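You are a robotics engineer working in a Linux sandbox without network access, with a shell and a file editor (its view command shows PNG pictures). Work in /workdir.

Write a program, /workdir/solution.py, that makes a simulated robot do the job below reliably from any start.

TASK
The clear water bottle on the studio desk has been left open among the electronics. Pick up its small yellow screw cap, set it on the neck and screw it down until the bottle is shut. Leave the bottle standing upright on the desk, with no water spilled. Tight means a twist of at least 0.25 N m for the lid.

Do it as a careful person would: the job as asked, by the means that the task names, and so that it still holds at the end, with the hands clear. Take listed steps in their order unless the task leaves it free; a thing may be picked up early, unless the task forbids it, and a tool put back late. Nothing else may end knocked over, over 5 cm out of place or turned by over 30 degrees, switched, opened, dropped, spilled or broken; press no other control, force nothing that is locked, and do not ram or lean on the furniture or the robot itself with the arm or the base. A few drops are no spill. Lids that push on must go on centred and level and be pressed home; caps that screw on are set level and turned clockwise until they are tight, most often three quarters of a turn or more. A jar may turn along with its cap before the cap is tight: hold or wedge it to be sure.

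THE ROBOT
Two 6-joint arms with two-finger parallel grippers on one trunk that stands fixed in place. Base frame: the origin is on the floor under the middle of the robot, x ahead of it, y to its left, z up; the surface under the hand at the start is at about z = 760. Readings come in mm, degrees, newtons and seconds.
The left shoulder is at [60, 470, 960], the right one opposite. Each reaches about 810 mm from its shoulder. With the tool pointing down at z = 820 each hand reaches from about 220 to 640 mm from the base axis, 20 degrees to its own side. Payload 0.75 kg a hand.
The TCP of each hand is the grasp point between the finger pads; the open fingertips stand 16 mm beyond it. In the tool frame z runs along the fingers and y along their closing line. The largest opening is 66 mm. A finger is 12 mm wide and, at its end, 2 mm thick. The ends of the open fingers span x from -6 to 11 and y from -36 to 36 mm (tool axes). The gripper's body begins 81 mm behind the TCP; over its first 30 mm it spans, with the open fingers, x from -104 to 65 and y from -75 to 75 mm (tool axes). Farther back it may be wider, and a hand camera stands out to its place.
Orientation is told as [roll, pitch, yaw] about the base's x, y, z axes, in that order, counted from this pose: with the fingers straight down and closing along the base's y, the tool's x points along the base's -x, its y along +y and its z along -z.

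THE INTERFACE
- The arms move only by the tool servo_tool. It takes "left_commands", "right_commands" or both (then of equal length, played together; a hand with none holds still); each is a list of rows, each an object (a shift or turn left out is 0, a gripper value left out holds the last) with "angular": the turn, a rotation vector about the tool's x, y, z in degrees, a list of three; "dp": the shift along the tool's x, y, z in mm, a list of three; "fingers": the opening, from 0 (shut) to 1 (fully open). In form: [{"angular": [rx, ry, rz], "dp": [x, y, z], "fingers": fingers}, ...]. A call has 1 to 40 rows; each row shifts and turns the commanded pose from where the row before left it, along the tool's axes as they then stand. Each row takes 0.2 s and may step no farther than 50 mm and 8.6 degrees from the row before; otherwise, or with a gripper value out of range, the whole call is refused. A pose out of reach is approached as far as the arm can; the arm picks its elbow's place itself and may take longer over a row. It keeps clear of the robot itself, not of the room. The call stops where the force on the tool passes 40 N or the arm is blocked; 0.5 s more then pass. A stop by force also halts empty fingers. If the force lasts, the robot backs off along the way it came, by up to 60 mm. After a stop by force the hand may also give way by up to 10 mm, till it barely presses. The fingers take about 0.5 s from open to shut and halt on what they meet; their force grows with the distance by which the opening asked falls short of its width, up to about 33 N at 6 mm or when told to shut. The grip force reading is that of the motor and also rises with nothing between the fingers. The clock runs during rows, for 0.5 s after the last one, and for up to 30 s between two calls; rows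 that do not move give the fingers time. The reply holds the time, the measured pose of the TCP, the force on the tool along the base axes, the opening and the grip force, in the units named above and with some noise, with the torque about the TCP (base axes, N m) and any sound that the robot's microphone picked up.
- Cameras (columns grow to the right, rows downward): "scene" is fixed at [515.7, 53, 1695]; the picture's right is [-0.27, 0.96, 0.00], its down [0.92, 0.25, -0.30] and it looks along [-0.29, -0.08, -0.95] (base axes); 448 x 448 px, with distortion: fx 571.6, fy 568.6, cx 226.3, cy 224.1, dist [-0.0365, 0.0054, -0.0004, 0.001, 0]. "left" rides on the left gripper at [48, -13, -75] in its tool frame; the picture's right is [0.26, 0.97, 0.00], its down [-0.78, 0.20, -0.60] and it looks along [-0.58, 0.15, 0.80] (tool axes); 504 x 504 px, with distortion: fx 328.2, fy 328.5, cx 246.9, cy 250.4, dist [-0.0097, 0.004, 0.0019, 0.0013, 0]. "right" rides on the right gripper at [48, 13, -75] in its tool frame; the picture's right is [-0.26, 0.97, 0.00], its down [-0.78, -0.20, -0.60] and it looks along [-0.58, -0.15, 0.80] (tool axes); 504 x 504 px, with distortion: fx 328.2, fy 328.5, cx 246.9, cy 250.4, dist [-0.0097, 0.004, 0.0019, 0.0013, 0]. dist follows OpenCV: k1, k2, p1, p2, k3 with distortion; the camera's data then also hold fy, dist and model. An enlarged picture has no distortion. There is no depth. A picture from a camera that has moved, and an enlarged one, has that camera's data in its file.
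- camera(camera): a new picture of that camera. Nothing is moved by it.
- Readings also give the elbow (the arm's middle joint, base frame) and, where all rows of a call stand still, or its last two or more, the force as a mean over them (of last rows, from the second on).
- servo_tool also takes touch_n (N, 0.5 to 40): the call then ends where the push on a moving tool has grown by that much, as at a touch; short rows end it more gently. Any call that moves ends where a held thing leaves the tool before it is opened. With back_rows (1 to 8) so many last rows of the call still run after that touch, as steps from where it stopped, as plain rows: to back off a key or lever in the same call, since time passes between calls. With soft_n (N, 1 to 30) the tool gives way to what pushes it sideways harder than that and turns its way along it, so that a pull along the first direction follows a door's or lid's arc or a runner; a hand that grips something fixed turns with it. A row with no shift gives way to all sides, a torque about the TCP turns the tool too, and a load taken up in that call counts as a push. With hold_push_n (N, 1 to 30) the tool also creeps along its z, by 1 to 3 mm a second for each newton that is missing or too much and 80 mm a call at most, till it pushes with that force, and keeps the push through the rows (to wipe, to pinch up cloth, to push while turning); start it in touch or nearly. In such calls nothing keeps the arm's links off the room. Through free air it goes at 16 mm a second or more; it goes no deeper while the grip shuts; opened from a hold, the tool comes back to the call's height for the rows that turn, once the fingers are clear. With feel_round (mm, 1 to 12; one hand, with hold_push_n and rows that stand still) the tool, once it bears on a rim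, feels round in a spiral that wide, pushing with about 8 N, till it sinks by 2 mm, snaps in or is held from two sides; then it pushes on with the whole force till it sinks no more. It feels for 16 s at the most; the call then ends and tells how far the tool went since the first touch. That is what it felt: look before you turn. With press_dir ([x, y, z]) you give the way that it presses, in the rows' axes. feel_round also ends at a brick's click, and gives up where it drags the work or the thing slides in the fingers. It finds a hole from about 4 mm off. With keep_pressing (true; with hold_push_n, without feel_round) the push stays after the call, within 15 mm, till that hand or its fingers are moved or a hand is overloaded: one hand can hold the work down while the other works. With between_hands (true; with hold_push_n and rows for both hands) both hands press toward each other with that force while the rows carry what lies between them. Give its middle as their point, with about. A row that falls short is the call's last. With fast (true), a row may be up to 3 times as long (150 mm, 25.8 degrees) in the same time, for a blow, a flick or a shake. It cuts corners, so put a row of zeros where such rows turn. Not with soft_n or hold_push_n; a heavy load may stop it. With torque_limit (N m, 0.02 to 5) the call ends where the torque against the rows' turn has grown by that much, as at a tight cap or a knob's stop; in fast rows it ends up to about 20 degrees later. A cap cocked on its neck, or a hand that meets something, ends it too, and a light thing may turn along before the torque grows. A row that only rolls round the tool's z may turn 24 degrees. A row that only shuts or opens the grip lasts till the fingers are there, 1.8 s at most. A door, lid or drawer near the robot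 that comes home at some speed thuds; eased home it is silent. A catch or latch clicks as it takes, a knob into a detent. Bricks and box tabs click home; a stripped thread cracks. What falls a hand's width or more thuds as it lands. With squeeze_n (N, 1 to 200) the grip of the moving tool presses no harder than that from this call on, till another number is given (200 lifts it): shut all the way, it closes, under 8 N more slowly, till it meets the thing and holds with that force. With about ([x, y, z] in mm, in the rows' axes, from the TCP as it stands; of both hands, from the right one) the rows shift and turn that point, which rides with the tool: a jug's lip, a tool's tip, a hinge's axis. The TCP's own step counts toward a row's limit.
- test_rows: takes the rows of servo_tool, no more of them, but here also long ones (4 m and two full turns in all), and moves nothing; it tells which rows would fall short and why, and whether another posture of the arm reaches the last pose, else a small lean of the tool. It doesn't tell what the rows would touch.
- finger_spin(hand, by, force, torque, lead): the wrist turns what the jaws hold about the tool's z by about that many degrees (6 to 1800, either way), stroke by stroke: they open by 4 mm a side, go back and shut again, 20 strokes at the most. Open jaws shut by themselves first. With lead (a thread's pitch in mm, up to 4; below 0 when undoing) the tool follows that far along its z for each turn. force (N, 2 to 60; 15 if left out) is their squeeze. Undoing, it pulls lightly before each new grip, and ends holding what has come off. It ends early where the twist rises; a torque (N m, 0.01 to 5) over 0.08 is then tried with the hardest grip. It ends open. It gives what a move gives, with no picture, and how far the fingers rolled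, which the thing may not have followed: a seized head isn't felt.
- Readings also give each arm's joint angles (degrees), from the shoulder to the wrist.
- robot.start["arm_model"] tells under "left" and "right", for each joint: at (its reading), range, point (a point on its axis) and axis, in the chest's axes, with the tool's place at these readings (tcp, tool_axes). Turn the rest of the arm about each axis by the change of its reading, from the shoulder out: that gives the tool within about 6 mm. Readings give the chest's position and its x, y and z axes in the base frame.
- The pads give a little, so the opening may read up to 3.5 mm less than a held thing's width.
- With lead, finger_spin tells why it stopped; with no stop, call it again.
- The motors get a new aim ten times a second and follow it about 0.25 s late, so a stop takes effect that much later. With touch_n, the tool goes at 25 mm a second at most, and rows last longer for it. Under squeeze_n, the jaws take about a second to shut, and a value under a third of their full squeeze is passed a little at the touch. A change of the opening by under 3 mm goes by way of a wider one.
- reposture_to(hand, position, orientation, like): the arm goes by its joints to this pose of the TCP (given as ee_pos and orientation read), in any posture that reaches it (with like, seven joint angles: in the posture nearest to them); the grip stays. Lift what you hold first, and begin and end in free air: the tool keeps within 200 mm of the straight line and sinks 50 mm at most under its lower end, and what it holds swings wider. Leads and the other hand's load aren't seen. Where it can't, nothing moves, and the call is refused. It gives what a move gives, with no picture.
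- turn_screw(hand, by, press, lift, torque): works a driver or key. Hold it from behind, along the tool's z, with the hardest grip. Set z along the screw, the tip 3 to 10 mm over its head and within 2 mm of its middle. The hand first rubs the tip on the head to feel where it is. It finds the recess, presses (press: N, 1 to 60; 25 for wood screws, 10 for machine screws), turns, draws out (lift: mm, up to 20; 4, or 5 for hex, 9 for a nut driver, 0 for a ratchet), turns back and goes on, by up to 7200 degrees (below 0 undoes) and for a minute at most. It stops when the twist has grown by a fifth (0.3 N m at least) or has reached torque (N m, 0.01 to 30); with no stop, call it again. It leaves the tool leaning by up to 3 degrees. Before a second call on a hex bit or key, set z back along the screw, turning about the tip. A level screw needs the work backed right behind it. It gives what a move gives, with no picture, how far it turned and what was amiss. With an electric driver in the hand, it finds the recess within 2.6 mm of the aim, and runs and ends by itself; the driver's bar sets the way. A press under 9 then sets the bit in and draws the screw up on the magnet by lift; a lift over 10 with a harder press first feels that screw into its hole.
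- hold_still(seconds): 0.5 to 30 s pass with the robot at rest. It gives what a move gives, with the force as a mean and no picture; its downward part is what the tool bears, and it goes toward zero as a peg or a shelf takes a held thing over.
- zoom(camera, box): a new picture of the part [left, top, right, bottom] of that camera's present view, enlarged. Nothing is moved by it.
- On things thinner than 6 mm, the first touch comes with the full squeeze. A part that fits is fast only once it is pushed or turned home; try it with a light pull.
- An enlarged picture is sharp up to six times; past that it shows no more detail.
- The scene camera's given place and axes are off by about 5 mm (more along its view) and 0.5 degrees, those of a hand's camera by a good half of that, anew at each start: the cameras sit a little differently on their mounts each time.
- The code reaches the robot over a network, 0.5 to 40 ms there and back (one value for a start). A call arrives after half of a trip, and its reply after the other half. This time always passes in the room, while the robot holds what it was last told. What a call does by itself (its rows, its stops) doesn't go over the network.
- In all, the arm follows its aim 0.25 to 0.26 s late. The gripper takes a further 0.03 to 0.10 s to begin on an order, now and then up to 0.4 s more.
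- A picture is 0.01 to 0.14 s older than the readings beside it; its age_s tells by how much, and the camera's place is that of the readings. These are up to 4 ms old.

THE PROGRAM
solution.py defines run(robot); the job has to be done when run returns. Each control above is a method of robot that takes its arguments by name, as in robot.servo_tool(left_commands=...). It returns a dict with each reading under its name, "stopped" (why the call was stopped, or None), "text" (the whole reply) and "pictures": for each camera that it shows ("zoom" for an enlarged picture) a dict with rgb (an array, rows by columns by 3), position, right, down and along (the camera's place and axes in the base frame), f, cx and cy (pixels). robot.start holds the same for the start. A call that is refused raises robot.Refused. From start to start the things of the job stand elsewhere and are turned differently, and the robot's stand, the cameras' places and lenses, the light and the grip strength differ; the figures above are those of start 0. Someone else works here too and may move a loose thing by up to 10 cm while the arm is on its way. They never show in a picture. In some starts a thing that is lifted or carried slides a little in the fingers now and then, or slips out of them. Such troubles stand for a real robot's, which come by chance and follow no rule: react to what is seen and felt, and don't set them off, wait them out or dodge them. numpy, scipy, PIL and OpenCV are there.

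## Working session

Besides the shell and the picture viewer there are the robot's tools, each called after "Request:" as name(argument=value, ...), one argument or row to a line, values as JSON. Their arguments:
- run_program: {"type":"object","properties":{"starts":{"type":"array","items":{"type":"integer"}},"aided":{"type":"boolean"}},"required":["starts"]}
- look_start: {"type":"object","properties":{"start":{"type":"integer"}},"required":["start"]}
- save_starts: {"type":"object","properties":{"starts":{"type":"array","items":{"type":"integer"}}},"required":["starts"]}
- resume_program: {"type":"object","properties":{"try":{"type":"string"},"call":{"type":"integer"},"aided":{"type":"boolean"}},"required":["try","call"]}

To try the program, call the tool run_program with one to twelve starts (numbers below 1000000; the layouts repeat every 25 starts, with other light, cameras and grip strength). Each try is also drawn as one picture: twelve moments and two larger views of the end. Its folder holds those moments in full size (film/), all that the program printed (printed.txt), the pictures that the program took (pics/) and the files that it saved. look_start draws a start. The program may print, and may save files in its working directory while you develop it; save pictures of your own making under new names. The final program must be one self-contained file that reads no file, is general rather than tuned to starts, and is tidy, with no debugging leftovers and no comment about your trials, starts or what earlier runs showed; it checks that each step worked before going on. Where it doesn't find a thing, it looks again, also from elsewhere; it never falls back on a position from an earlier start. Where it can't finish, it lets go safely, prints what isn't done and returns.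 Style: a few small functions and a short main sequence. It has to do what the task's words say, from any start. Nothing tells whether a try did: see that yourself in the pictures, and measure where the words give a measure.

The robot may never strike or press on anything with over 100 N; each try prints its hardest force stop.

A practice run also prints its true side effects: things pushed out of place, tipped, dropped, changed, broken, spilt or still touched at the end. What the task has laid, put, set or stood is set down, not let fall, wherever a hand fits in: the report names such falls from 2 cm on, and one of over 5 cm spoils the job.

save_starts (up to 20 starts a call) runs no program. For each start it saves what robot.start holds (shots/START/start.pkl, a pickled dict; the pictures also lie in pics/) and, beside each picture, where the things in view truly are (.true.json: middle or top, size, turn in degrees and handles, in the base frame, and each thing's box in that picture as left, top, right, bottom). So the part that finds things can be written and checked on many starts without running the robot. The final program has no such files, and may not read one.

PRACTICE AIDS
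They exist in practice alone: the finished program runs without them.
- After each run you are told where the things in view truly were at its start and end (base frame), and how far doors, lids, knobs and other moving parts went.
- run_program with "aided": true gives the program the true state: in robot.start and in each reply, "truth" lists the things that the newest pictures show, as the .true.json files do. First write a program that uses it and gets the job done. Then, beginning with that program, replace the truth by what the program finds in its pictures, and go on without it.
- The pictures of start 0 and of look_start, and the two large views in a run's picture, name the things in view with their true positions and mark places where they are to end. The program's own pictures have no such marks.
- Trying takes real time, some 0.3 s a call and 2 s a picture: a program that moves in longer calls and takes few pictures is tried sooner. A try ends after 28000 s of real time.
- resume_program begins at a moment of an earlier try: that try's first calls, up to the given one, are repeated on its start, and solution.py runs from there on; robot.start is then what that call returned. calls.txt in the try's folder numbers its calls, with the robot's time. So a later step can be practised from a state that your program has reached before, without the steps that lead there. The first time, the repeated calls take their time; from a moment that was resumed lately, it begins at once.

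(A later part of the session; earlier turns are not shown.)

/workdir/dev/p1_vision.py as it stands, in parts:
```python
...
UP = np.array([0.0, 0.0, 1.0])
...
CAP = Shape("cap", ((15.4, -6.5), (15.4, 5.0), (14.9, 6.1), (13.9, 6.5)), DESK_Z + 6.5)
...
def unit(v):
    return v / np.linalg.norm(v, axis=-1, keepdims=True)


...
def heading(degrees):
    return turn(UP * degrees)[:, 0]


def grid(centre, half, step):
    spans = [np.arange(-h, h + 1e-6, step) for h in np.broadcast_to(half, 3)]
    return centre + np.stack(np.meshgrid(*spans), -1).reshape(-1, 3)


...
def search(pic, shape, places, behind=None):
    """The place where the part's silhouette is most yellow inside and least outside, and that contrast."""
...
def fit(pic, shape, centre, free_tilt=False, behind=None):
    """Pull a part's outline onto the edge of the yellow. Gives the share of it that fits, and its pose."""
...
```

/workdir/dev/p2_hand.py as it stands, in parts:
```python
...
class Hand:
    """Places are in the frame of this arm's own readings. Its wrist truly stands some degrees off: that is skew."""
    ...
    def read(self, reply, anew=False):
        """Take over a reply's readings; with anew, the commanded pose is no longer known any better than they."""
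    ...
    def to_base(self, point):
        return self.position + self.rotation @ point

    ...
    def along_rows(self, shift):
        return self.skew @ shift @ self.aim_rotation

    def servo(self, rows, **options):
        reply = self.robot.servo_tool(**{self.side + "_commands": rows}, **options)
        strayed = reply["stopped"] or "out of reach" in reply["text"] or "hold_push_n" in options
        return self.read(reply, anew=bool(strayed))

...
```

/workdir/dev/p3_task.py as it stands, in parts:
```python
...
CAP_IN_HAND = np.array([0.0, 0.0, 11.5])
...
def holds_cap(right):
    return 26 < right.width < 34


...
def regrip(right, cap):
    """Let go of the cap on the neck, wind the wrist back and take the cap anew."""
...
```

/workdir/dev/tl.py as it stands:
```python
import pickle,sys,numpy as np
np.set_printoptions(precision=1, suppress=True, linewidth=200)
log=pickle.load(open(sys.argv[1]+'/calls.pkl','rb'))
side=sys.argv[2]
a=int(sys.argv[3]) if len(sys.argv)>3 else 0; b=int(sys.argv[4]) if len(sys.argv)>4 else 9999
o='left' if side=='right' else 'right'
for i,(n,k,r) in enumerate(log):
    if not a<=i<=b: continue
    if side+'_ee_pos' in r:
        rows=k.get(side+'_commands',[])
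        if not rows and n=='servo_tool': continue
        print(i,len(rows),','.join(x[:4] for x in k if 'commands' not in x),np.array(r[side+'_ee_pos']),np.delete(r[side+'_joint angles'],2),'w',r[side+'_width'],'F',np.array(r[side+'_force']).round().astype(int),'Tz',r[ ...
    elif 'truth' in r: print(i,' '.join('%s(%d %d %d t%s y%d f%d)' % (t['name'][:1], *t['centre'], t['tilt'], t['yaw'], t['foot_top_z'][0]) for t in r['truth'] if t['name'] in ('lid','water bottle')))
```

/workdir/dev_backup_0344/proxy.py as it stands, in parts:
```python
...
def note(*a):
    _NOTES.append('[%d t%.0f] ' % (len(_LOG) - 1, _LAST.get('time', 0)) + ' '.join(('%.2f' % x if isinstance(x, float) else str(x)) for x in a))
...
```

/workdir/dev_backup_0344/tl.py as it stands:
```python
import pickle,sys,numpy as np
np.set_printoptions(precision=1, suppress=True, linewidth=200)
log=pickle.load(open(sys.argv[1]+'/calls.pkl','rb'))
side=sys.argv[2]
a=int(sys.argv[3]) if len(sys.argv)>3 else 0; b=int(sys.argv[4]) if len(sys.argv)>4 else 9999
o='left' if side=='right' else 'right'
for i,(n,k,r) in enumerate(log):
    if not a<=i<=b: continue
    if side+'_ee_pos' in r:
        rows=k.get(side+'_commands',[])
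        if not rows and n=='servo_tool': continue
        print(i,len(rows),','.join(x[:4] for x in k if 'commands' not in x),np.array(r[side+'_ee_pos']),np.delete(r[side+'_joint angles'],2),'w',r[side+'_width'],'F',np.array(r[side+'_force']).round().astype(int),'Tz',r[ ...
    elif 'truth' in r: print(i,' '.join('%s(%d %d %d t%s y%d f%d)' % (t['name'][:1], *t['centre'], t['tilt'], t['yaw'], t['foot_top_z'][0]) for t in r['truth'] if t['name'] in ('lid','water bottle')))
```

View /workdir/runs/023_start108/film/05_89s.png

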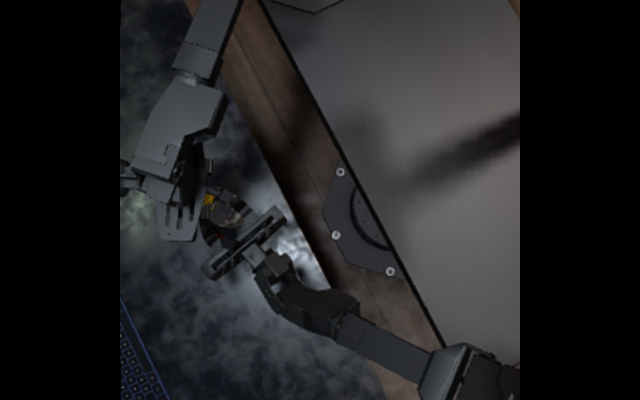

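```bash
cd /workdir; grep -n "TEXT\|TROUBLE\|held_cap\|touch\|lower_cap" runs/019_start62/notes.txt | cut -c1-230; python3 dev/tl.py runs/019_start62 right 345 362; echo; python3 dev/tl.py runs/018_start27 right 84 132 | cut -c1-200
```

```text
26:[63 t60]   held_cap r c [ 334.1 -126.6  780.7] tool [-0.5  0.3 12.4] c 0.76 sh [83, 83, 83] | w(403 52 866 t0 y-160 f760) l(334 -128 781 t2 y-90 f774)
56:[129 t117]    TEXT servo_tool ['stopped in row 1 (left hand): the held thing left the tool; the commanded pose is now the measured one']
67:[143 t132]   held_cap r c [ 399.2 -210.8 1016.3] tool [-0.6  0.2 15. ] c 0.75 sh [84, 84, 84] | w(406 -86 867 t0 y-161 f760) l(398 -211 1017 t1 y-89 f1010)
71:[148 t138] TROUBLE the cap is not in the hand w(406 -86 867 t0 y-161 f760) l(405 -74 970 t60 y-98 f952)
73:[153 t147]    TEXT servo_tool ['heard: thud']
87:[198 t182]    TEXT servo_tool ['stopped in row 3 (left hand): the held thing left the tool; the commanded pose is now the measured one']
128:[291 t260]   held_cap r c [381.1  -5.2 785.3] tool [-0.1  0.2 13.4] c 0.78 sh [87, 87, 87] | w(412 169 866 t0 y-163 f760) l(381 -6 785 t2 y63 f778)
157:[356 t314]   held_cap r c [ 404.8 -215.5 1004.7] tool [-0.   0.1 20.1] c 0.72 sh [89, 89, 89] | w(411 -114 867 t0 y-164 f760) l(404 -215 1005 t1 y64 f998)
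159:[358 t317]    TEXT servo_tool ['heard: thud', 'stopped in row 4 (right hand): the held thing left the tool; the commanded pose is now the measured one']
160:[358 t317] TROUBLE the right hand was held up: stopped in row 4 (right hand): the held thing left the tool; the commanded pose is now the measured one w(411 -114 867 t0 y-164 f760) l(397 -1 773 t155 y-159 f758)
201:[484 t418]   held_cap r c [398.3  -3.2 782.1] tool [ 0.2  0.  14.4] c 0.77 sh [88, 88, 88] | w(410 162 866 t0 y-165 f760) l(398 -6 780 t178 y-113 f773)
222:[529 t457]   held_cap r c [ 409.1 -219.1 1018.5] tool [ 0.   0.  14.7] c 0.71 sh [92, 92, 92] | w(410 -111 867 t0 y-164 f760) l(408 -220 1017 t179 y-113 f1010)
225:[534 t461]   held_cap r c [ 411.2  -99.3 1001. ] tool [ 0.   0.  16.1] c 0.71 sh [89, 89, 89] | w(410 -111 867 t0 y-164 f760) l(410 -101 999 t179 y-114 f992)
226:[535 t461]   lower_cap r b [ 410.6 -107.3  957.6] tool [ 8.   0.7 59.5] c 0.53 sh [93, 93, 93] | w(410 -111 867 t0 y-164 f760) l(410 -101 999 t179 y-114 f992)
227:[539 t466] touch [-0.1 -0.2 24. ] [ 410.5 -107.5  997.7]
230:[544 t480]   held_cap r c [ 411.9  -99.1 1001.8] tool [ 0.3 -0.1 16.6] c 0.72 sh [81, 81, 82] | w(410 -111 867 t0 y-164 f760) l(411 -101 1001 t175 y-114 f992)
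231:[545 t480]   lower_cap r b [ 410.3 -107.4  958. ] tool [ 8.6  1.7 60.4] c 0.51 sh [89, 89, 89] | w(410 -111 867 t0 y-164 f760) l(411 -101 1000 t175 y-114 f991)
232:[555 t493] touch [-0.5 -0.5 23.1] [ 409.8 -107.5  997.7]
233:[556 t510]    TEXT servo_tool ['the right tool went since the first touch: [-0.3, 6.7, -0.4]']
236:[561 t525]   held_cap r c [ 411.6 -100.8  999.3] tool [ 0.2  0.1 18.2] c 0.71 sh [88, 89, 89] | w(410 -111 866 t0 y-163 f760) l(411 -103 998 t179 y-115 f991)
237:[562 t525]   lower_cap r b [ 410.4 -107.5  956.9] tool [ 6.9  1.1 60.6] c 0.49 sh [94, 94, 94] | w(410 -111 866 t0 y-163 f760) l(411 -103 998 t179 y-115 f991)
238:[572 t537] touch [ 0.3  0.6 24.3] [ 410.7 -106.9  999.4]
239:[573 t554]    TEXT servo_tool ['the right tool went since the first touch: [-0.7, 6.6, -0.6]']
242:[577 t568]   held_cap r c [ 412.9 -100.4  994.2] tool [ 0.3  0.  19.4] c 0.75 sh [83, 83, 83] | w(410 -111 866 t0 y-163 f760) l(412 -103 993 t176 y-115 f985)
243:[578 t568]   lower_cap r b [ 410.5 -107.3  957.4] tool [ 6.5  1.9 56.4] c 0.49 sh [94, 94, 94] | w(410 -111 866 t0 y-163 f760) l(412 -103 993 t176 y-115 f985)
244:[583 t575] touch [ 0.7 -0.1 26. ] [ 411.  -107.3 1002.8]
245:[584 t592]    TEXT servo_tool ['the right tool went since the first touch: [-0.2, 4.9, -1.4]']
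247:[586 t602] TROUBLE the cap doesn't take the thread w(410 -111 866 t0 y-163 f760) l(419 -115 1010 t179 y125 f1003)
266:[684 t689]   held_cap r c [ 417.2 -316.4  787.3] tool [ 0.8  0.2 12.3] c 0.79 sh [91, 91, 91] | w(410 -111 866 t0 y-163 f760) l(417 -319 785 t178 y124 f778)
270:[692 t697]   held_cap r c [ 411.  -222.9 1011.4] tool [ 0.8 -0.  12.6] c 0.69 sh [85, 85, 85] | w(410 -111 866 t0 y-162 f760) l(410 -224 1009 t179 y108 f1003)
273:[695 t700]   held_cap r c [ 411.2 -104.5 1013.9] tool [ 0.9  0.1 12.3] c 0.71 sh [88, 88, 88] | w(410 -111 867 t0 y-162 f760) l(410 -106 1012 t179 y108 f1005)
274:[696 t700]   lower_cap r b [ 410.6 -106.   957.2] tool [ 2.   0.4 69. ] c 0.50 sh [98, 98, 98] | w(410 -111 867 t0 y-162 f760) l(411 -106 1012 t179 y108 f1005)
275:[704 t710] touch [ 0.5 -0.7 24.3] [ 411.1 -105.8  993.8]
278:[711 t727]   held_cap r c [ 410.4 -102.  1012.5] tool [ 1.  -0.1 12.4] c 0.73 sh [89, 90, 91] | w(410 -111 867 t0 y-162 f760) l(409 -104 1011 t178 y121 f1004)
279:[712 t727]   lower_cap r b [ 410.9 -105.1  957.1] tool [ 4.4 -0.1 67.8] c 0.42 sh [96, 96, 96] | w(410 -111 867 t0 y-162 f760) l(409 -104 1011 t178 y121 f1004)
280:[719 t736] touch [ 0.2 -0.9 30.1] [ 411.  -105.   999.5]
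281:[720 t754]    TEXT servo_tool ['the right tool went since the first touch: [2.7, 2.0, -0.1]']
284:[726 t770]   held_cap r c [ 410.4 -103.7 1005.3] tool [ 1.1  0.  17.8] c 0.73 sh [80, 80, 80] | w(410 -111 867 t0 y-162 f760) l(410 -106 1004 t175 y117 f995)
285:[727 t770]   lower_cap r b [ 411.  -104.8  956.6] tool [ 1.9 -0.7 66.5] c 0.41 sh [90, 90, 90] | w(410 -111 867 t0 y-162 f760) l(410 -106 1004 t175 y117 f995)
286:[739 t784] touch [-0.6  0.9 24.3] [ 410.4 -102.8  998.8]
287:[740 t801]    TEXT servo_tool ['the right tool went since the first touch: [-1.8, 7.5, -0.9]']
290:[744 t816]   held_cap r c [ 412.5 -101.5 1003.5] tool [ 1.2  0.  17.1] c 0.73 sh [79, 79, 79] | w(410 -110 866 t0 y-162 f760) l(412 -104 1002 t175 y117 f993)
291:[745 t816]   lower_cap r b [ 410.9 -104.9  957.3] tool [ 3.9  1.  63.3] c 0.35 sh [95, 98, 98] | w(410 -110 866 t0 y-162 f760) l(412 -104 1002 t175 y117 f993)
292:[752 t825] touch [ 0.4 -0.2 24.1] [ 411.1 -104.   998.4]
293:[753 t842]    TEXT servo_tool ['the right tool went since the first touch: [-0.2, 6.0, -1.1]']
295:[755 t852] TROUBLE the cap doesn't take the thread w(410 -110 866 t0 y-161 f760) l(413 -107 1005 t178 y-3 f998)
314:[851 t936]   held_cap r c [ 410.4 -321.8  784.9] tool [ 0.7  0.2 12.1] c 0.78 sh [88, 88, 88] | w(410 -110 866 t0 y-161 f760) l(410 -324 783 t177 y-5 f776)
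318:[860 t945]   held_cap r c [ 409.  -221.6 1012.1] tool [ 0.6 -0.  12.4] c 0.68 sh [88, 88, 88] | w(411 -110 867 t0 y-161 f760) l(408 -223 1011 t179 y-4 f1004)
321:[863 t948]   held_cap r c [ 411.5 -104.5 1013.7] tool [ 0.6 -0.  12.2] c 0.71 sh [89, 89, 90] | w(411 -110 867 t0 y-161 f760) l(410 -107 1012 t178 y-3 f1005)
322:[864 t948]   lower_cap r b [ 412.1 -104.6  956.3] tool [ 0.1 -1.5 69.6] c 0.48 sh [98, 98, 98] | w(411 -110 867 t0 y-161 f760) l(410 -106 1012 t178 y-3 f1005)
323:[871 t957] touch [ 0.4 -0.2 25. ] [ 412.4 -104.2  993.5]
326:[879 t975]   held_cap r c [ 412.  -100.8 1010.6] tool [ 0.8 -0.  12.1] c 0.71 sh [88, 42, 88] | w(411 -110 867 t0 y-161 f760) l(411 -103 1009 t178 y-3 f1002)
327:[880 t975]   lower_cap r b [ 413.2 -103.7  956.7] tool [ 3.9 -1.2 65.9] c 0.65 sh [97, 97, 97] | w(411 -110 867 t0 y-161 f760) l(411 -103 1009 t178 y-3 f1002)
328:[888 t985] touch [-0.5 -0.1 24.6] [ 412.6 -103.1  993.5]
329:[889 t1001]    TEXT servo_tool ['the right tool went since the first touch: [0.0, 5.9, -0.1]']
332:[894 t1016]   held_cap r c [ 414.4 -101.9 1004.4] tool [ 1.2 -0.1 14.9] c 0.72 sh [80, 81, 80] | w(411 -110 867 t0 y-161 f760) l(413 -104 1003 t176 y-12 f995)
333:[895 t1016]   lower_cap r b [ 413.2 -104.3  957.9] tool [ 3.4  0.9 61.4] c 0.63 sh [98, 98, 98] | w(411 -110 867 t0 y-161 f760) l(413 -104 1002 t176 y-12 f994)
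334:[903 t1026] touch [ 0.6 -0.6 23.3] [ 413.6 -103.8  996.1]
335:[904 t1043]    TEXT servo_tool ['the right tool went since the first touch: [0.4, 6.7, -0.5]']
338:[909 t1059]   held_cap r c [ 413.4 -101.1 1003.3] tool [ 1.  0. 19.] c 0.74 sh [87, 87, 87] | w(412 -110 867 t0 y-160 f760) l(412 -104 1002 t178 y-12 f995)
339:[910 t1059]   lower_cap r b [ 413.8 -103.7  956.8] tool [ 3.7 -0.4 65.5] c 0.59 sh [94, 94, 94] | w(412 -110 867 t0 y-160 f760) l(412 -104 1002 t178 y-12 f995)
340:[918 t1068] touch [ 1.2  0.1 24.3] [ 414.8 -102.8 1000.1]
341:[919 t1086]    TEXT servo_tool ['the right tool went since the first touch: [-0.2, 6.4, -0.9]']
343:[921 t1096] TROUBLE the cap doesn't take the thread w(412 -110 866 t0 y-160 f760) l(413 -98 1011 t178 y-132 f1004)
344:[934 t1118]    TEXT servo_tool ['stopped in row 3 (right hand): the held thing left the tool; the commanded pose is now the measured one']
363:[1023 t1186]   held_cap r c [ 406.1 -332.1  789. ] tool [ 1.3  0.2 13.1] c 0.79 sh [88, 89, 89] | w(412 -110 866 t0 y-160 f760) l(406 -335 787 t178 y-129 f780)
367:[1034 t1196]   held_cap r c [ 407.7 -222.6 1008. ] tool [ 1.2 -0.1 13.3] c 0.68 sh [88, 88, 89] | w(413 -110 867 t0 y-160 f760) l(406 -224 1006 t180 y-128 f1000)
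370:[1038 t1199]   held_cap r c [ 413.9  -98.  1005. ] tool [ 1.3  0.  13.2] c 0.71 sh [90, 90, 89] | w(413 -110 867 t0 y-160 f760) l(413 -100 1003 t179 y-117 f996)
371:[1039 t1199]   lower_cap r b [ 412.8 -105.7  957.1] tool [ 8.6  0.8 61.2] c 0.44 sh [98, 98, 98] | w(413 -110 867 t0 y-160 f760) l(414 -99 1003 t179 y-117 f996)
372:[1049 t1212] touch [ 0.5 -0.6 24.4] [ 413.3 -105.   994.7]
375:[1054 t1227]   held_cap r c [ 415.9  -95.9 1001.6] tool [ 1.  -0.  13.4] c 0.71 sh [91, 91, 91] | w(414 -110 867 t0 y-160 f760) l(415 -98 999 t179 y-115 f993)
376:[1055 t1227]   lower_cap r b [ 415.2 -104.7  957.7] tool [ 9.5  0.4 57.4] c 0.56 sh [97, 97, 96] | w(414 -110 867 t0 y-160 f760) l(415 -98 999 t179 y-115 f992)
377:[1065 t1239] touch [-0.4  0.2 23.6] [ 414.8 -103.5  994.7]
378:[1066 t1256]    TEXT servo_tool ['the right tool went since the first touch: [-0.2, 6.7, -0.2]']
381:[1073 t1273]   held_cap r c [ 414.8  -96.9 1001.4] tool [ 1.2 -0.  13.4] c 0.71 sh [87, 88, 88] | w(414 -110 867 t0 y-159 f760) l(414 -99 1000 t177 y-115 f993)
382:[1074 t1273]   lower_cap r b [ 415.8 -104.7  955.6] tool [ 8.7 -1.3 59.3] c 0.61 sh [90, 90, 90] | w(414 -110 867 t0 y-159 f760) l(414 -99 1001 t177 y-115 f994)
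383:[1086 t1287] touch [-1.5 -0.7 26.1] [ 414.3 -104.2  995. ]
384:[1087 t1304]    TEXT servo_tool ['the right tool went since the first touch: [0.5, 3.5, -0.1]']
387:[1092 t1321]   held_cap r c [416.2 -96.5 996.1] tool [ 0.8  0.1 19.3] c 0.74 sh [87, 87, 87] | w(415 -110 867 t1 y-159 f760) l(415 -99 994 t177 y-115 f987)
388:[1093 t1321]   lower_cap r b [ 417.1 -104.2  958. ] tool [ 8.2 -0.9 57.5] c 0.49 sh [93, 93, 93] | w(415 -110 867 t1 y-159 f760) l(415 -99 994 t177 y-115 f986)
389:[1101 t1331] touch [-0.3 -0.3 22.9] [ 417.  -103.7 1000.2]
390:[1102 t1348]    TEXT servo_tool ['the right tool went since the first touch: [-0.4, 7.5, -0.7]']
392:[1104 t1359] TROUBLE the cap doesn't take the thread w(415 -110 866 t0 y-158 f760) l(411 -93 1004 t176 y126 f996)
393:[1105 t1360]    TEXT servo_tool ['right hand out of reach, approached as far as the arm can: row 3 (row 3: the arm is stretched; short by 4.0 mm and 0.0 degrees)']
394:[1107 t1367]    TEXT servo_tool ['heard: thud', 'stopped in row 9 (right hand): the held thing left the tool; the commanded pose is now the measured one']
395:[1121 t1385]    TEXT servo_tool ['stopped in row 1 (right hand): the force on the tool passed its limit at 42 N (the readings are from after the stop); the commanded pose is now the measured one']
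348 w(411 -114 866 t0 y-164 f760) l(402 -320 802 t1 y63 f795)
354 7  [ 406.6 -318.8 1010.7] [ 23.4   4.3  94.2   0.3  81.6 -66.7] w 30.4 F [ -1   0 -10] Tz -0.04 ow 35.3 
355 4  [ 404.5 -216.2 1024.8] [ 36.5  12.3  80.8  -0.2  85.1 -53.6] w 30.4 F [-15 -11  -8] Tz 0.02 ow 35.3 
356 w(411 -114 867 t0 y-164 f760) l(404 -215 1005 t1 y64 f998)
357 w(411 -114 867 t0 y-164 f760) l(404 -215 1005 t1 y64 f998)
358 4  [ 412.2 -108.7 1015.9] [ 45.8  32.2  51.3  -0.3  97.6 -44.5] w 0.0 F [-4 -2 -3] Tz -0.07 ow 35.2 stopped in row 4 (right hand): the held thing left the tool; the commanded 
359 3 sque [ 411.8 -108.3 1015.9] [ 45.8  32.2  51.3  -0.1  97.6 -44.5] w 66.0 F [2 2 1] Tz -0.03 ow 35.2 
360 5  [ 410.9 -111.7 1070.7] [ 45.8  34.6  36.4  -0.5 109.5 -44.5] w 66.0 F [-22 -23 -16] Tz 0.0 ow 35.2 
361 9  [ 414.4 -206.4 1056.7] [ 36.9  18.2  66.   -0.6  97.9 -53.4] w 66.0 F [20 16  9] Tz -0.07 ow 35.2 
362 1  [ 413.7 -207.4 1050.4] [ 36.8  17.9  67.8  -0.6  96.5 -53.5] w 66.0 F [20 16  9] Tz -0.04 ow 35.2 

84 w(417 -109 867 t0 y4 f760) l(410 -106 995 t2 y-87 f988)
85 w(417 -109 867 t0 y4 f760) l(410 -106 995 t2 y-87 f988)
86 3 hold,pres [ 424.  -105.5 1000.6] [ 47.2  37.   46.2  -5.8 100.  -44.1] w 30.6 F [3 4 5] Tz -0.04 ow 34.8 
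87 3 hold,pres [ 428.4 -107.5  992.6] [ 46.6  36.9  48.   -5.5  98.  -44. ] w 30.6 F [14 17 15] Tz -0.03 ow 34.8 
88 3 hold,pres [ 428.5 -107.5  992.7] [ 46.6  36.9  47.9  -5.5  98.  -44.1] w 30.6 F [2 1 3] Tz 0.04 ow 34.8 
89 3 hold,pres [ 427.7 -108.2  992.1] [ 46.6  36.2  49.3  -5.4  97.  -43.4] w 30.6 F [11 11 12] Tz 0.01 ow 34.8 
90 3 hold,pres [ 427.6 -108.2  992.2] [ 46.6  36.1  49.3  -5.4  97.  -43.5] w 30.6 F [11  9 10] Tz 0.01 ow 34.8 
91 3 hold,pres [ 424.3 -107.7  992.5] [ 47.   36.2  49.2  -5.5  97.6 -44. ] w 30.6 F [-8 -8 -2] Tz 0.01 ow 34.8 
92 3 hold,pres [ 426.2 -106.   991.1] [ 47.   36.1  49.6  -5.6  96.7 -44. ] w 30.6 F [10 12 16] Tz -0.01 ow 34.8 
93 3 hold,pres [ 425.5 -107.6  990.9] [ 46.9  36.2  49.5  -5.6  97.1 -43.9] w 30.6 F [-8 -7 -1] Tz 0.07 ow 34.8 
94 3 hold,pres [ 427.1 -107.3  987.1] [ 46.7  36.4  49.8  -5.3  96.5 -43.8] w 30.6 F [ 5  6 12] Tz 0.0 ow 34.7 
95 3 hold,pres [ 427.2 -107.3  987.1] [ 46.7  36.4  49.8  -5.3  96.5 -43.6] w 30.6 F [-3 -2  4] Tz 0.06 ow 34.7 
96 3 hold,pres [ 427.  -107.5  986.8] [ 46.7  35.7  51.1  -5.3  95.3 -43.6] w 30.6 F [10 11 14] Tz -0.01 ow 34.7 
97 3 hold,pres [ 426.  -108.1  987.2] [ 46.8  36.4  49.9  -5.4  96.8 -43.6] w 30.6 F [-14 -15  -3] Tz 0.02 ow 34.7 
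98 25 hold,torq,abou [ 429.1 -111.6  987.1] [46.4 36.1 50.5 -5.8 96.4 75.6] w 30.6 F [-5 -5  3] Tz 0.09 ow 34.6 
99 15 hold,pres [ 428.1 -111.2 1021.2] [ 46.5  37.8  40.8  -5.8 104.6  75.3] w 30.6 F [-18 -19  -8] Tz -0.03 ow 34.6 
100 16  [ 419.6 -103.9 1009. ] [ 47.7  37.8  43.3  -5.7 103.  -42.9] w 30.6 F [15 16  7] Tz -0.04 ow 34.6 
101 w(418 -110 867 t0 y4 f760) l(412 -106 996 t5 y-88 f988)
102 w(418 -110 867 t0 y4 f760) l(412 -106 995 t5 y-88 f987)
103 3 hold,pres [ 426.5 -105.2 1000. ] [ 47.   37.6  45.4  -5.6 100.2 -44.4] w 30.6 F [16 17  7] Tz -0.09 ow 34.6 
104 3 hold,pres [ 429.1 -107.6  992.1] [ 46.5  36.6  48.4  -5.2  97.4 -44.4] w 30.6 F [17 20  6] Tz -0.02 ow 34.6 
105 3 hold,pres [ 429.3 -107.7  992.1] [ 46.5  36.5  48.7  -5.4  97.2 -44. ] w 30.6 F [17 18 11] Tz 0.06 ow 34.6 
106 3 hold,pres [ 429.3 -107.7  992.3] [ 46.5  36.4  48.8  -5.5  97.  -43.9] w 30.6 F [6 5 2] Tz 0.07 ow 34.6 
107 3 hold,pres [ 429.  -108.   992.2] [ 46.6  36.3  49.   -5.5  96.9 -43.9] w 30.6 F [16 16 15] Tz 0.03 ow 34.6 
108 5 hold,feel [ 429.2 -101.8  991.7] [ 46.8  36.1  49.5  -5.   95.3 -44.2] w 30.6 F [-18 -11   1] Tz -0.07 ow 33.7 
109 25 hold,torq,abou [ 435.2 -108.8  987.2] [46.  36.5 49.6 -5.4 95.3 74.8] w 30.6 F [ 7 10 18] Tz 0.07 ow 33.3 
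110 15 hold,pres [ 437.8 -111.7 1025.6] [ 45.7  38.9  38.   -5.9 105.   74.3] w 30.6 F [-20 -19 -11] Tz 0.02 ow 32.9 
111 16  [ 422.5 -105.4 1000.7] [ 47.2  38.5  43.6  -5.5 102.7 -43.3] w 30.6 F [22 23  7] Tz -0.04 ow 33.2 
112 2  [ 418.  -105.1 1009.8] [ 47.6  35.8  46.6  -5.4 100.5 -43.3] w 30.6 F [20 21  7] Tz -0.01 ow 33.2 
113 w(418 -110 867 t0 y3 f760) l(411 -107 997 t5 y-88 f989)
114 w(418 -110 867 t0 y3 f760) l(410 -107 997 t5 y-88 f989)
115 3 hold,pres [ 425.8 -106.4 1013.9] [ 46.9  35.8  45.7  -5.5  99.9 -44.2] w 30.6 F [11 12  7] Tz -0.01 ow 33.2 
116 3 hold,pres [ 428.1 -109.  1016.2] [ 46.5  36.   45.   -5.5 100.6 -44.6] w 30.6 F [2 3 5] Tz -0.03 ow 33.2 
117 3 hold,pres [ 429.6 -108.1 1009.2] [ 46.5  37.6  43.5  -5.5 101.7 -44.6] w 30.6 F [3 5 7] Tz -0.03 ow 33.2 
118 3 hold,pres [ 429.9 -107.8 1001.1] [ 46.5  37.5  45.2  -5.5 100.2 -44.4] w 30.6 F [5 6 6] Tz 0.01 ow 33.2 
119 3 hold,pres [ 430.  -108.4  992.7] [ 46.5  37.3  47.3  -5.5  98.5 -44. ] w 30.6 F [16 16 14] Tz 0.02 ow 33.2 
120 3 hold,pres [ 430.1 -108.2  992.8] [ 46.5  36.9  47.8  -5.6  97.9 -43.9] w 30.6 F [5 3 2] Tz 0.08 ow 32.8 
121 3 hold,pres [ 429.7 -108.2  992.3] [ 46.5  36.4  48.9  -5.6  97.  -44. ] w 30.6 F [15 16 16] Tz -0.04 ow 32.7 
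122 3 hold,pres [ 427.1 -109.1  995. ] [ 46.6  36.5  48.2  -5.3  98.3 -44.1] w 30.6 F [-16 -16  -6] Tz -0.01 ow 32.7 
123 3 hold,pres [ 429.9 -107.2  992.3] [ 46.6  36.5  48.6  -5.6  97.  -44.2] w 30.6 F [ 9 10 12] Tz 0.07 ow 32.7 
124 3 hold,pres [ 429.2 -107.9  992.6] [ 46.6  36.6  48.5  -5.6  97.4 -44.2] w 30.6 F [-2 -2  3] Tz 0.04 ow 32.7 
125 3 hold,pres [ 429.7 -107.4  992.2] [ 46.6  36.2  49.2  -5.5  96.6 -44.1] w 30.6 F [14 14 18] Tz -0.02 ow 32.7 
126 3 hold,pres [ 428.3 -108.4  992.7] [ 46.6  36.9  48.   -5.5  98.2 -43.9] w 30.6 F [-10 -11   0] Tz 0.04 ow 32.7 
127 5 hold,feel [ 428.7 -107.4  991.6] [ 46.4  37.   48.   -5.   97.9 -44. ] w 30.6 F [-13 -15   5] Tz 0.02 ow 32.3 
128 25 hold,torq,abou [ 432.2 -110.3  984.9] [46.1 37.2 48.9 -5.4 97.  75.5] w 30.6 F [-16 -18  -4] Tz 0.15 ow 32.0 
129 15 hold,pres [ 432.1 -109.8  985.2] [ 46.1  39.   45.7  -5.4 100.   75.6] w 30.6 F [-12 -13 -10] Tz -0.01 ow 32.0 
130 3 sque [ 431.7 -109.5  985.4] [ 46.1  39.   45.6  -5.3 100.   75.6] w 50.2 F [-11 -12  -6] Tz 0.05 ow 31.8 
131 13  [ 432.3 -109.1  986.5] [  46.2   39.    45.4   -5.5  100.  -164.6] w 50.2 F [6 6 4] Tz -0.08 ow 31.8 
132 1  [ 429.7 -107.7  983.8] [  45.9   39.    45.9   -3.9   99.8 -164.9] w 50.2 F [-2 -1 -2] Tz -0.01 ow 31.8 
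```

```bash
cd /workdir; cat runs/023_start108/pics/093_zoom.json | head -c 900; echo; cat > dev/inhand.py <<'EOF'
import sys, json, glob, numpy as np
from PIL import Image
exec(open('/workdir/dev/p1_vision.py').read())
np.set_printoptions(precision=1, suppress=True)
d = sys.argv[1]
for n in sys.argv[2:]:
    j = json.load(open(f'{d}/pics/{int(n):03d}_zoom.json'))
    rgb = np.array(Image.open(f'{d}/pics/{int(n):03d}_zoom.png').convert('RGB'))
    pic = {k: (np.array(v) if isinstance(v, list) else v) for k, v in j.items()}; pic['rgb'] = rgb
    C = np.column_stack([pic['right'], pic['down'], pic['along']])
    T = np.column_stack([unit(np.array(v)) for v in ([-0.26, 0.97, 0], [-0.78, -0.2, -0.6], [-0.58, -0.15, 0.8])])
    R = C @ np.linalg.inv(T); tcp = pic['position'] - R @ [48, 13, -75]
    c, s = search(pic, CAP, grid(tcp + R @ [0, 0, 14], 12, 2.0))
    if c is None: print(n, None); continue
    f = fit(pic, CAP, c)
    print(n, 'tcp', tcp, 'in hand', (f.centre - tcp) @ R, 'share %.2f' % f.share)
EOF
python3 dev/inhand.py runs/023_start108 40 48 52 93 99; ls runs/024_start108/pics | grep png | tr '\n' ' '
```

```text
{"position": [393.8, -271.4, 1105.0], "right": [-0.9678, 0.2514, 0.0148], "down": [0.2038, 0.7471, 0.6327], "along": [0.148, 0.6154, -0.7743], "f": 791.2, "cx": 298.3, "cy": 379.6, "age_s": 0.047}
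40 tcp [ 438.3 -119.1  791.3] in hand [ 1.3 -1.2 27.1] share 0.98
48 tcp [ 438.6 -119.1  779.6] in hand [ 1.  -1.1 15.4] share 0.97
52 tcp [ 432.8 -124.6  790.5] in hand [ 0.5 -1.2 15.2] share 0.81
93 tcp [ 406.6 -220.1 1032.2] in hand [-0.1 -1.3 21.7] share 0.90
99 tcp [ 417.9 -102.2 1004.5] in hand [-0.1 -1.3 23.1] share 0.88
000_left.png 000_right.png 000_scene.png 005_zoom.png 006_zoom.png 009_zoom.png 010_zoom.png 011_zoom.png 012_zoom.png 013_zoom.png 017_zoom.png 020_zoom.png 022_zoom.png 027_zoom.png 028_zoom.png 031_zoom.png 034_zoom.png 037_zoom.png 040_zoom.png 044_zoom.png 047_zoom.png 050_zoom.png 057_zoom.png 058_zoom.png 060_zoom.png 070_zoom.png 072_zoom.png 075_zoom.png 077_zoom.png 079_zoom.png 081_zoom.png 083_zoom.png 086_zoom.png 095_zoom.png 104_zoom.png 105_zoom.png 110_zoom.png 111_zoom.png 136_zoom.png 140_zoom.png 157_zoom.png 
```

```bash
cd /workdir; python3 dev/inhand.py runs/024_start108 40 44 47 50 104 110; grep -n "grip_cap\|held_cap" runs/024_start108/notes.txt | cut -c1-150; cat > dev/inhand_all.py <<'EOF'
import glob, re
for d in sorted(glob.glob('/workdir/runs/01[5-9]_start*') + glob.glob('/workdir/runs/02[0-4]_start*')):
    try: L = open(d + '/notes.txt').read().split('\n')
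    except OSError: continue
    z = [re.search(r'tool \[([^\]]*)\]', l).group(1).split()[-1] for l in L if 'held_cap r c [' in l]
    slip = sum('(left hand): the held thing' in l for l in L)
    print(d.split('/')[-1], ' '.join(z[:12]), '| bottle slips', slip)
EOF
python3 dev/inhand_all.py
```

```text
40 tcp [ 439.6 -118.9  790.6] in hand [ 1.  -0.1 26.9] share 0.98
44 tcp [ 437.9 -118.9  777.6] in hand [ 1.4 -1.6 13.4] share 0.98
47 tcp [ 429.3 -125.1  785.2] in hand [ 1.4 -1.2 12.5] share 0.77
50 tcp [372.2  52.3 969.9] in hand [ 1.8 -3.   2.8] share 0.48
104 tcp [ 407.9 -220.4 1032.1] in hand [ 0.8 -1.2 12.2] share 0.78
110 tcp [ 420.8  -98.9 1007.6] in hand [ 0.8 -1.3 12.2] share 0.80
16:[38 t37]   grip_cap r c [ 438.6 -117.8  768.1] tool [ 0.3 -0.4 10.3] c 0.89 sh [95, 95, 95] | w(367 44 866 t0 y-7 f760) l(440 -120 766 t0 y-90 f760
18:[41 t40]   held_cap r c [ 429.  -124.4  776.8] tool [0.3 0.1 9.4] c 0.65 sh [70, 70, 70] | w(367 44 866 t0 y-7 f760) l(431 -127 775 t3 y-89 f768)
42:[90 t84]   held_cap r c [ 408.  -219.3 1023.7] tool [-0.3  0.   9.2] c 0.78 sh [76, 76, 76] | w(419 -109 867 t0 y-10 f760) l(410 -221 1022 t1 y-89 
45:[95 t89]   held_cap r c [420.9 -97.3 999.4] tool [-0.3  0.   9.3] c 0.80 sh [77, 78, 77] | w(419 -109 867 t0 y-10 f760) l(423 -99 998 t0 y-89 f991)
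52:[117 t119]   grip_cap r c [ 415.1 -108.5  973. ] tool [-3.1 -0.9 11.2] c 0.82 sh [85, 86, 85] | w(418 -110 867 t0 y-10 f760) l(418 -109 972 t0 y152
54:[120 t121]   grip_cap r c [ 415.1 -108.5  973. ] tool [-0.   0.  12.1] c 0.82 sh [88, 88, 88] | w(418 -110 867 t0 y-10 f760) l(418 -109 972 t0 y152
015_start10 15.1 15.3 15.3 15.4 | bottle slips 0
015_start12 12.1 10.1 9.8 10.1 10.1 | bottle slips 0
015_start13 12.5 12.6 12.6 12.6 12.7 12.7 12.7 | bottle slips 0
015_start14 12.2 12.2 12.1 12.3 12.3 | bottle slips 0
015_start4 13.3 13.4 13.3 13.5 13.4 | bottle slips 0
015_start5 13.2 | bottle slips 0
015_start6 13.2 13.1 13.2 13.3 | bottle slips 0
015_start8 12.9 12.9 12.8 13. 13. | bottle slips 0
016_start12 13.4 16.9 16.8 | bottle slips 0
016_start15 12.8 12.9 12.7 | bottle slips 0
016_start17 12.6 12.6 12.5 | bottle slips 0
016_start5 13.1 16.3 17.8 | bottle slips 0
017_start16 13.9 16.5 17.8 | bottle slips 0
017_start18 13.2 13.3 13.1 | bottle slips 0
017_start19 12.6 13.4 13.1 | bottle slips 0
017_start20 10.6 10.4 10.3 | bottle slips 0
017_start21 12.8 12.7 12.9 | bottle slips 0
017_start23 13.6 13.4 13.6 | bottle slips 0
017_start24 13.8 13.8 13.7 | bottle slips 0
017_start27 14.2 14.2 16. | bottle slips 0
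017_start32 13. 17. 16.9 | bottle slips 0
017_start34 12.6 12.6 12.6 | bottle slips 0
017_start36  | bottle slips 1
017_start47 11. 12.3 12.1 | bottle slips 0
018_start25 11.6 10.8 10.8 | bottle slips 0
018_start26 12.9 12.7 12.8 | bottle slips 0
018_start27 15.1 15.4 15.3 15.3 15.3 | bottle slips 0
018_start28 12.1 12.2 11.9 | bottle slips 0
018_start29 13.6 13.4 13.4 | bottle slips 0
018_start30 12.5 12.5 12.6 | bottle slips 0
018_start31 12.5 12.5 12.4 | bottle slips 0
018_start33 14.4 14.4 14.4 | bottle slips 0
018_start35 15.2 15.3 15.2 | bottle slips 0
018_start36 12.8 12.8 16.1 | bottle slips 1
018_start37 11.8 11.7 11.6 | bottle slips 0
018_start47 13.5 20.1 20. | bottle slips 0
019_start53 13.6 14. 14. 14. | bottle slips 0
019_start56 13.8 13. 12.9 12.7 | bottle slips 0
019_start58 14.3 12.8 15.3 15.4 | bottle slips 2
019_start62 12.4 15. 13.4 20.1 14.4 14.7 16.1 16.6 18.2 19.4 12.3 12.6 | bottle slips 2
019_start64 13.1 13.2 | bottle slips 0
019_start65 12.3 12. 12. | bottle slips 2
019_start67 14. 19.6 | bottle slips 0
019_start69 10.6 10.6 10.5 | bottle slips 0
020_start78 10.3 10.3 10.3 | bottle slips 0
020_start81 10. 9.8 9.8 | bottle slips 0
020_start89 11. 11. 11.1 10.4 10.6 10.4 | bottle slips 0
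020_start90 11.9 11.8 11.7 | bottle slips 0
020_start92 10.2 10.2 10. | bottle slips 0
021_start81 10.2 9.8 9.8 | bottle slips 0
021_start89 9.9 10. 10. 10. | bottle slips 0
021_start90 9.9 9.7 9.7 9.8 | bottle slips 0
021_start92 10.8 10.8 10.8 | bottle slips 0
024_start108 9.4 9.2 9.3 | bottle slips 0
```

```bash
cd /workdir; cat dev/mkinj.py; sed -n 160,225p dev/p3_task.py
```

```text
import pickle,sys
L=pickle.load(open('/workdir/dev/layouts.pkl','rb'))
plan={L[n%25][0]:s for n,s in eval(sys.argv[1]).items()}
s=''.join(open('/workdir/dev/'+f).read() for f in ('p1_vision.py','p2_hand.py','p3_task.py','proxy.py','inject.py'))
open('/workdir/solution.py','w').write(s.replace('__PLAN__',repr(plan)))
    for back, above, spread in ((100, 50, 12), (0, 45, 10), (0, 25, 6)):
        right.steer(cap - back * LEFTWARD + above * UP, FROM_ABOVE)
        right.settle(cap - back * LEFTWARD + above * UP, FROM_ABOVE, (2, 2, 4))
        cap = see(right, CAP, cap, spread, level=back > 0)
    right.steer(cap - FROM_ABOVE @ CAP_IN_HAND, FROM_ABOVE, step=5)
    grip_cap(right, CAP, cap, FROM_ABOVE)
    right.move(right.aim + 35 * UP, step=10)
    held_cap(right)


def put_down_cap(right):
    """Let the held cap down onto the desk, away from the bottle."""
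    right.withdraw(right.position + 30 * UP)
    right.withdraw(np.r_[right.position[0], WAITING_Y, right.position[2]])
    right.withdraw(np.r_[right.position[:2], CAP.z + 45])
    right.lower(right.position, right.rotation, 8)


def twist_cap(right, by, **options):
    """Turn the held cap clockwise along its thread. Tells whether the twist stopped it."""
    down = right.aim_rotation[:, 2]
    return right.shift(by * PITCH / 360 * down, by * down, pace=5, **options)


def regrip(right, cap):
    """Let go of the cap on the neck, wind the wrist back and take the cap anew."""
    position, rotation = right.position, right.rotation
    right.grip(50)
    right.settle(position, rotation, (3, 3, 3), fine=True)
    back = right.joints[5] + 165
    right.shift(twist=-back * right.aim_rotation[:, 2], pace=20)
    grip_cap(right, SHUT, cap, turn(back * UP) @ rotation)


def lower_cap(right, ring):
    """Line the held cap up with the neck by eye and let it down. Gives its place in the hand."""
    right.move(ring + 5 * LEFTWARD + 63 * UP, FROM_ABOVE)
    right.settle(ring + 5 * LEFTWARD + 54 * UP, FROM_ABOVE, (3, 3, 5), 1.5)
    cap = held_cap(right)
    ring, in_hand = see(right, RING, ring, 10, behind=cap), right.to_tool(cap)
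    right.lower(ring - FROM_ABOVE @ in_hand, FROM_ABOVE, 1.0)
    note('touch', right.to_base(in_hand) - ring, right.position)
    if holds_cap(right):
        return in_hand
    regrip(right, ring + NECK_HEIGHT * UP)  # it has slipped out right over the neck
    return CAP_IN_HAND


def set_cap(right, place):
    """Start the cap on the thread; a light pull tells that it has caught. Gives the cap's place."""
    right.move(np.r_[right.aim[:2], place[2] + 75])
    right.move(place - 110 * LEFTWARD + 75 * UP)
    ring = see(right, RING, place, 40, behind=held_cap(right))
    for attempt in range(4):
        in_hand = lower_cap(right, ring)
        if attempt:
            right.servo([{}] * 5, hold_push_n=5, feel_round=5)
        twist_cap(right, 120, hold_push_n=3, torque_limit=0.25, about=in_hand.tolist())
        cap = right.to_base(in_hand)
        right.servo([{}] * 15, hold_push_n=3, press_dir=right.along_rows(UP).tolist())
        note('seated', cap - ring, 'pulled', right.to_base(in_hand) - cap, right.width)
        if (right.to_base(in_hand) - cap)[2] < 6 or not holds_cap(right):
            regrip(right, cap)
            return cap
    raise Trouble("the cap doesn't take the thread")
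```

```bash
cd /workdir; python3 - <<'EOF'
def sub(path, old, new):
    s = open(path).read()
    assert s.count(old) == 1, (path, old, s.count(old))
    open(path, "w").write(s.replace(old, new))
sub("dev/p3_task.py", '''        cap = right.to_base(in_hand)
        right.servo([{}] * 15, hold_push_n=3, press_dir=right.along_rows(UP).tolist())
        note('seated', cap - ring, 'pulled', right.to_base(in_hand) - cap, right.width)
        if (right.to_base(in_hand) - cap)[2] < 6 or not holds_cap(right):
''', '''        cap = right.to_base(in_hand)
        if in_hand[2] > CAP_IN_HAND[2] + 3:  # it has slid too near the fingertips to be pulled on
            regrip(right, cap)
        height = right.position[2]
        right.servo([{}] * 15, hold_push_n=3, press_dir=right.along_rows(UP).tolist())
        note('seated', cap - ring, 'pulled', right.position[2] - height, right.width)
        if right.position[2] - height < 6 or not holds_cap(right):
''')
EOF
cat > dev/inject2.py <<'EOF'


# ---- forced shallow grip and aiming error (tests only) ----
_rng = np.random.default_rng()
_pick, _ONCE = pick_cap, {'pick': True, 'lower': True}
def pick_cap(right, cap):
    global CAP_IN_HAND
    keep = CAP_IN_HAND
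    if _ONCE.pop('pick', False): CAP_IN_HAND = np.array([0, 0, __DEPTH__])
    try: _pick(right, cap)
    finally: CAP_IN_HAND = keep
_lower = Hand.lower
def _lw(self, position, rotation, within):
    if self.side == 'right' and within == 1.0 and _ONCE.pop('lower', False):
        import os
        r = np.random.default_rng(int.from_bytes(os.urandom(4), 'little'))
        e = r.uniform(*__ERR__) * heading(r.uniform(0, 360)); note('INJECT', e); position = position + e
    return _lower(self, position, rotation, within)
Hand.lower = _lw
EOF
cat > dev/mk2.sh <<'EOF'
cd /workdir; cat dev/p1_vision.py dev/p2_hand.py dev/p3_task.py dev/proxy.py dev/inject2.py | sed "s/__DEPTH__/$1/; s/__ERR__/$2/" > solution.py; python3 -c "import ast;ast.parse(open('solution.py').read())"
EOF
sh dev/mk2.sh 19.5 "(1.5,3.5)"; tail -20 solution.py
```

```text
        _pk.dump(_LOG, open('calls.pkl', 'wb')); _pk.dump(_FITS, open('fits.pkl', 'wb')); open('notes.txt', 'w').write('\n'.join(_NOTES) + '\n')


# ---- forced shallow grip and aiming error (tests only) ----
_rng = np.random.default_rng()
_pick, _ONCE = pick_cap, {'pick': True, 'lower': True}
def pick_cap(right, cap):
    global CAP_IN_HAND
    keep = CAP_IN_HAND
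    if _ONCE.pop('pick', False): CAP_IN_HAND = np.array([0, 0, 19.5])
    try: _pick(right, cap)
    finally: CAP_IN_HAND = keep
_lower = Hand.lower
def _lw(self, position, rotation, within):
    if self.side == 'right' and within == 1.0 and _ONCE.pop('lower', False):
        import os
        r = np.random.default_rng(int.from_bytes(os.urandom(4), 'little'))
        e = r.uniform(*(1.5,3.5)) * heading(r.uniform(0, 360)); note('INJECT', e); position = position + e
    return _lower(self, position, rotation, within)
Hand.lower = _lw
```

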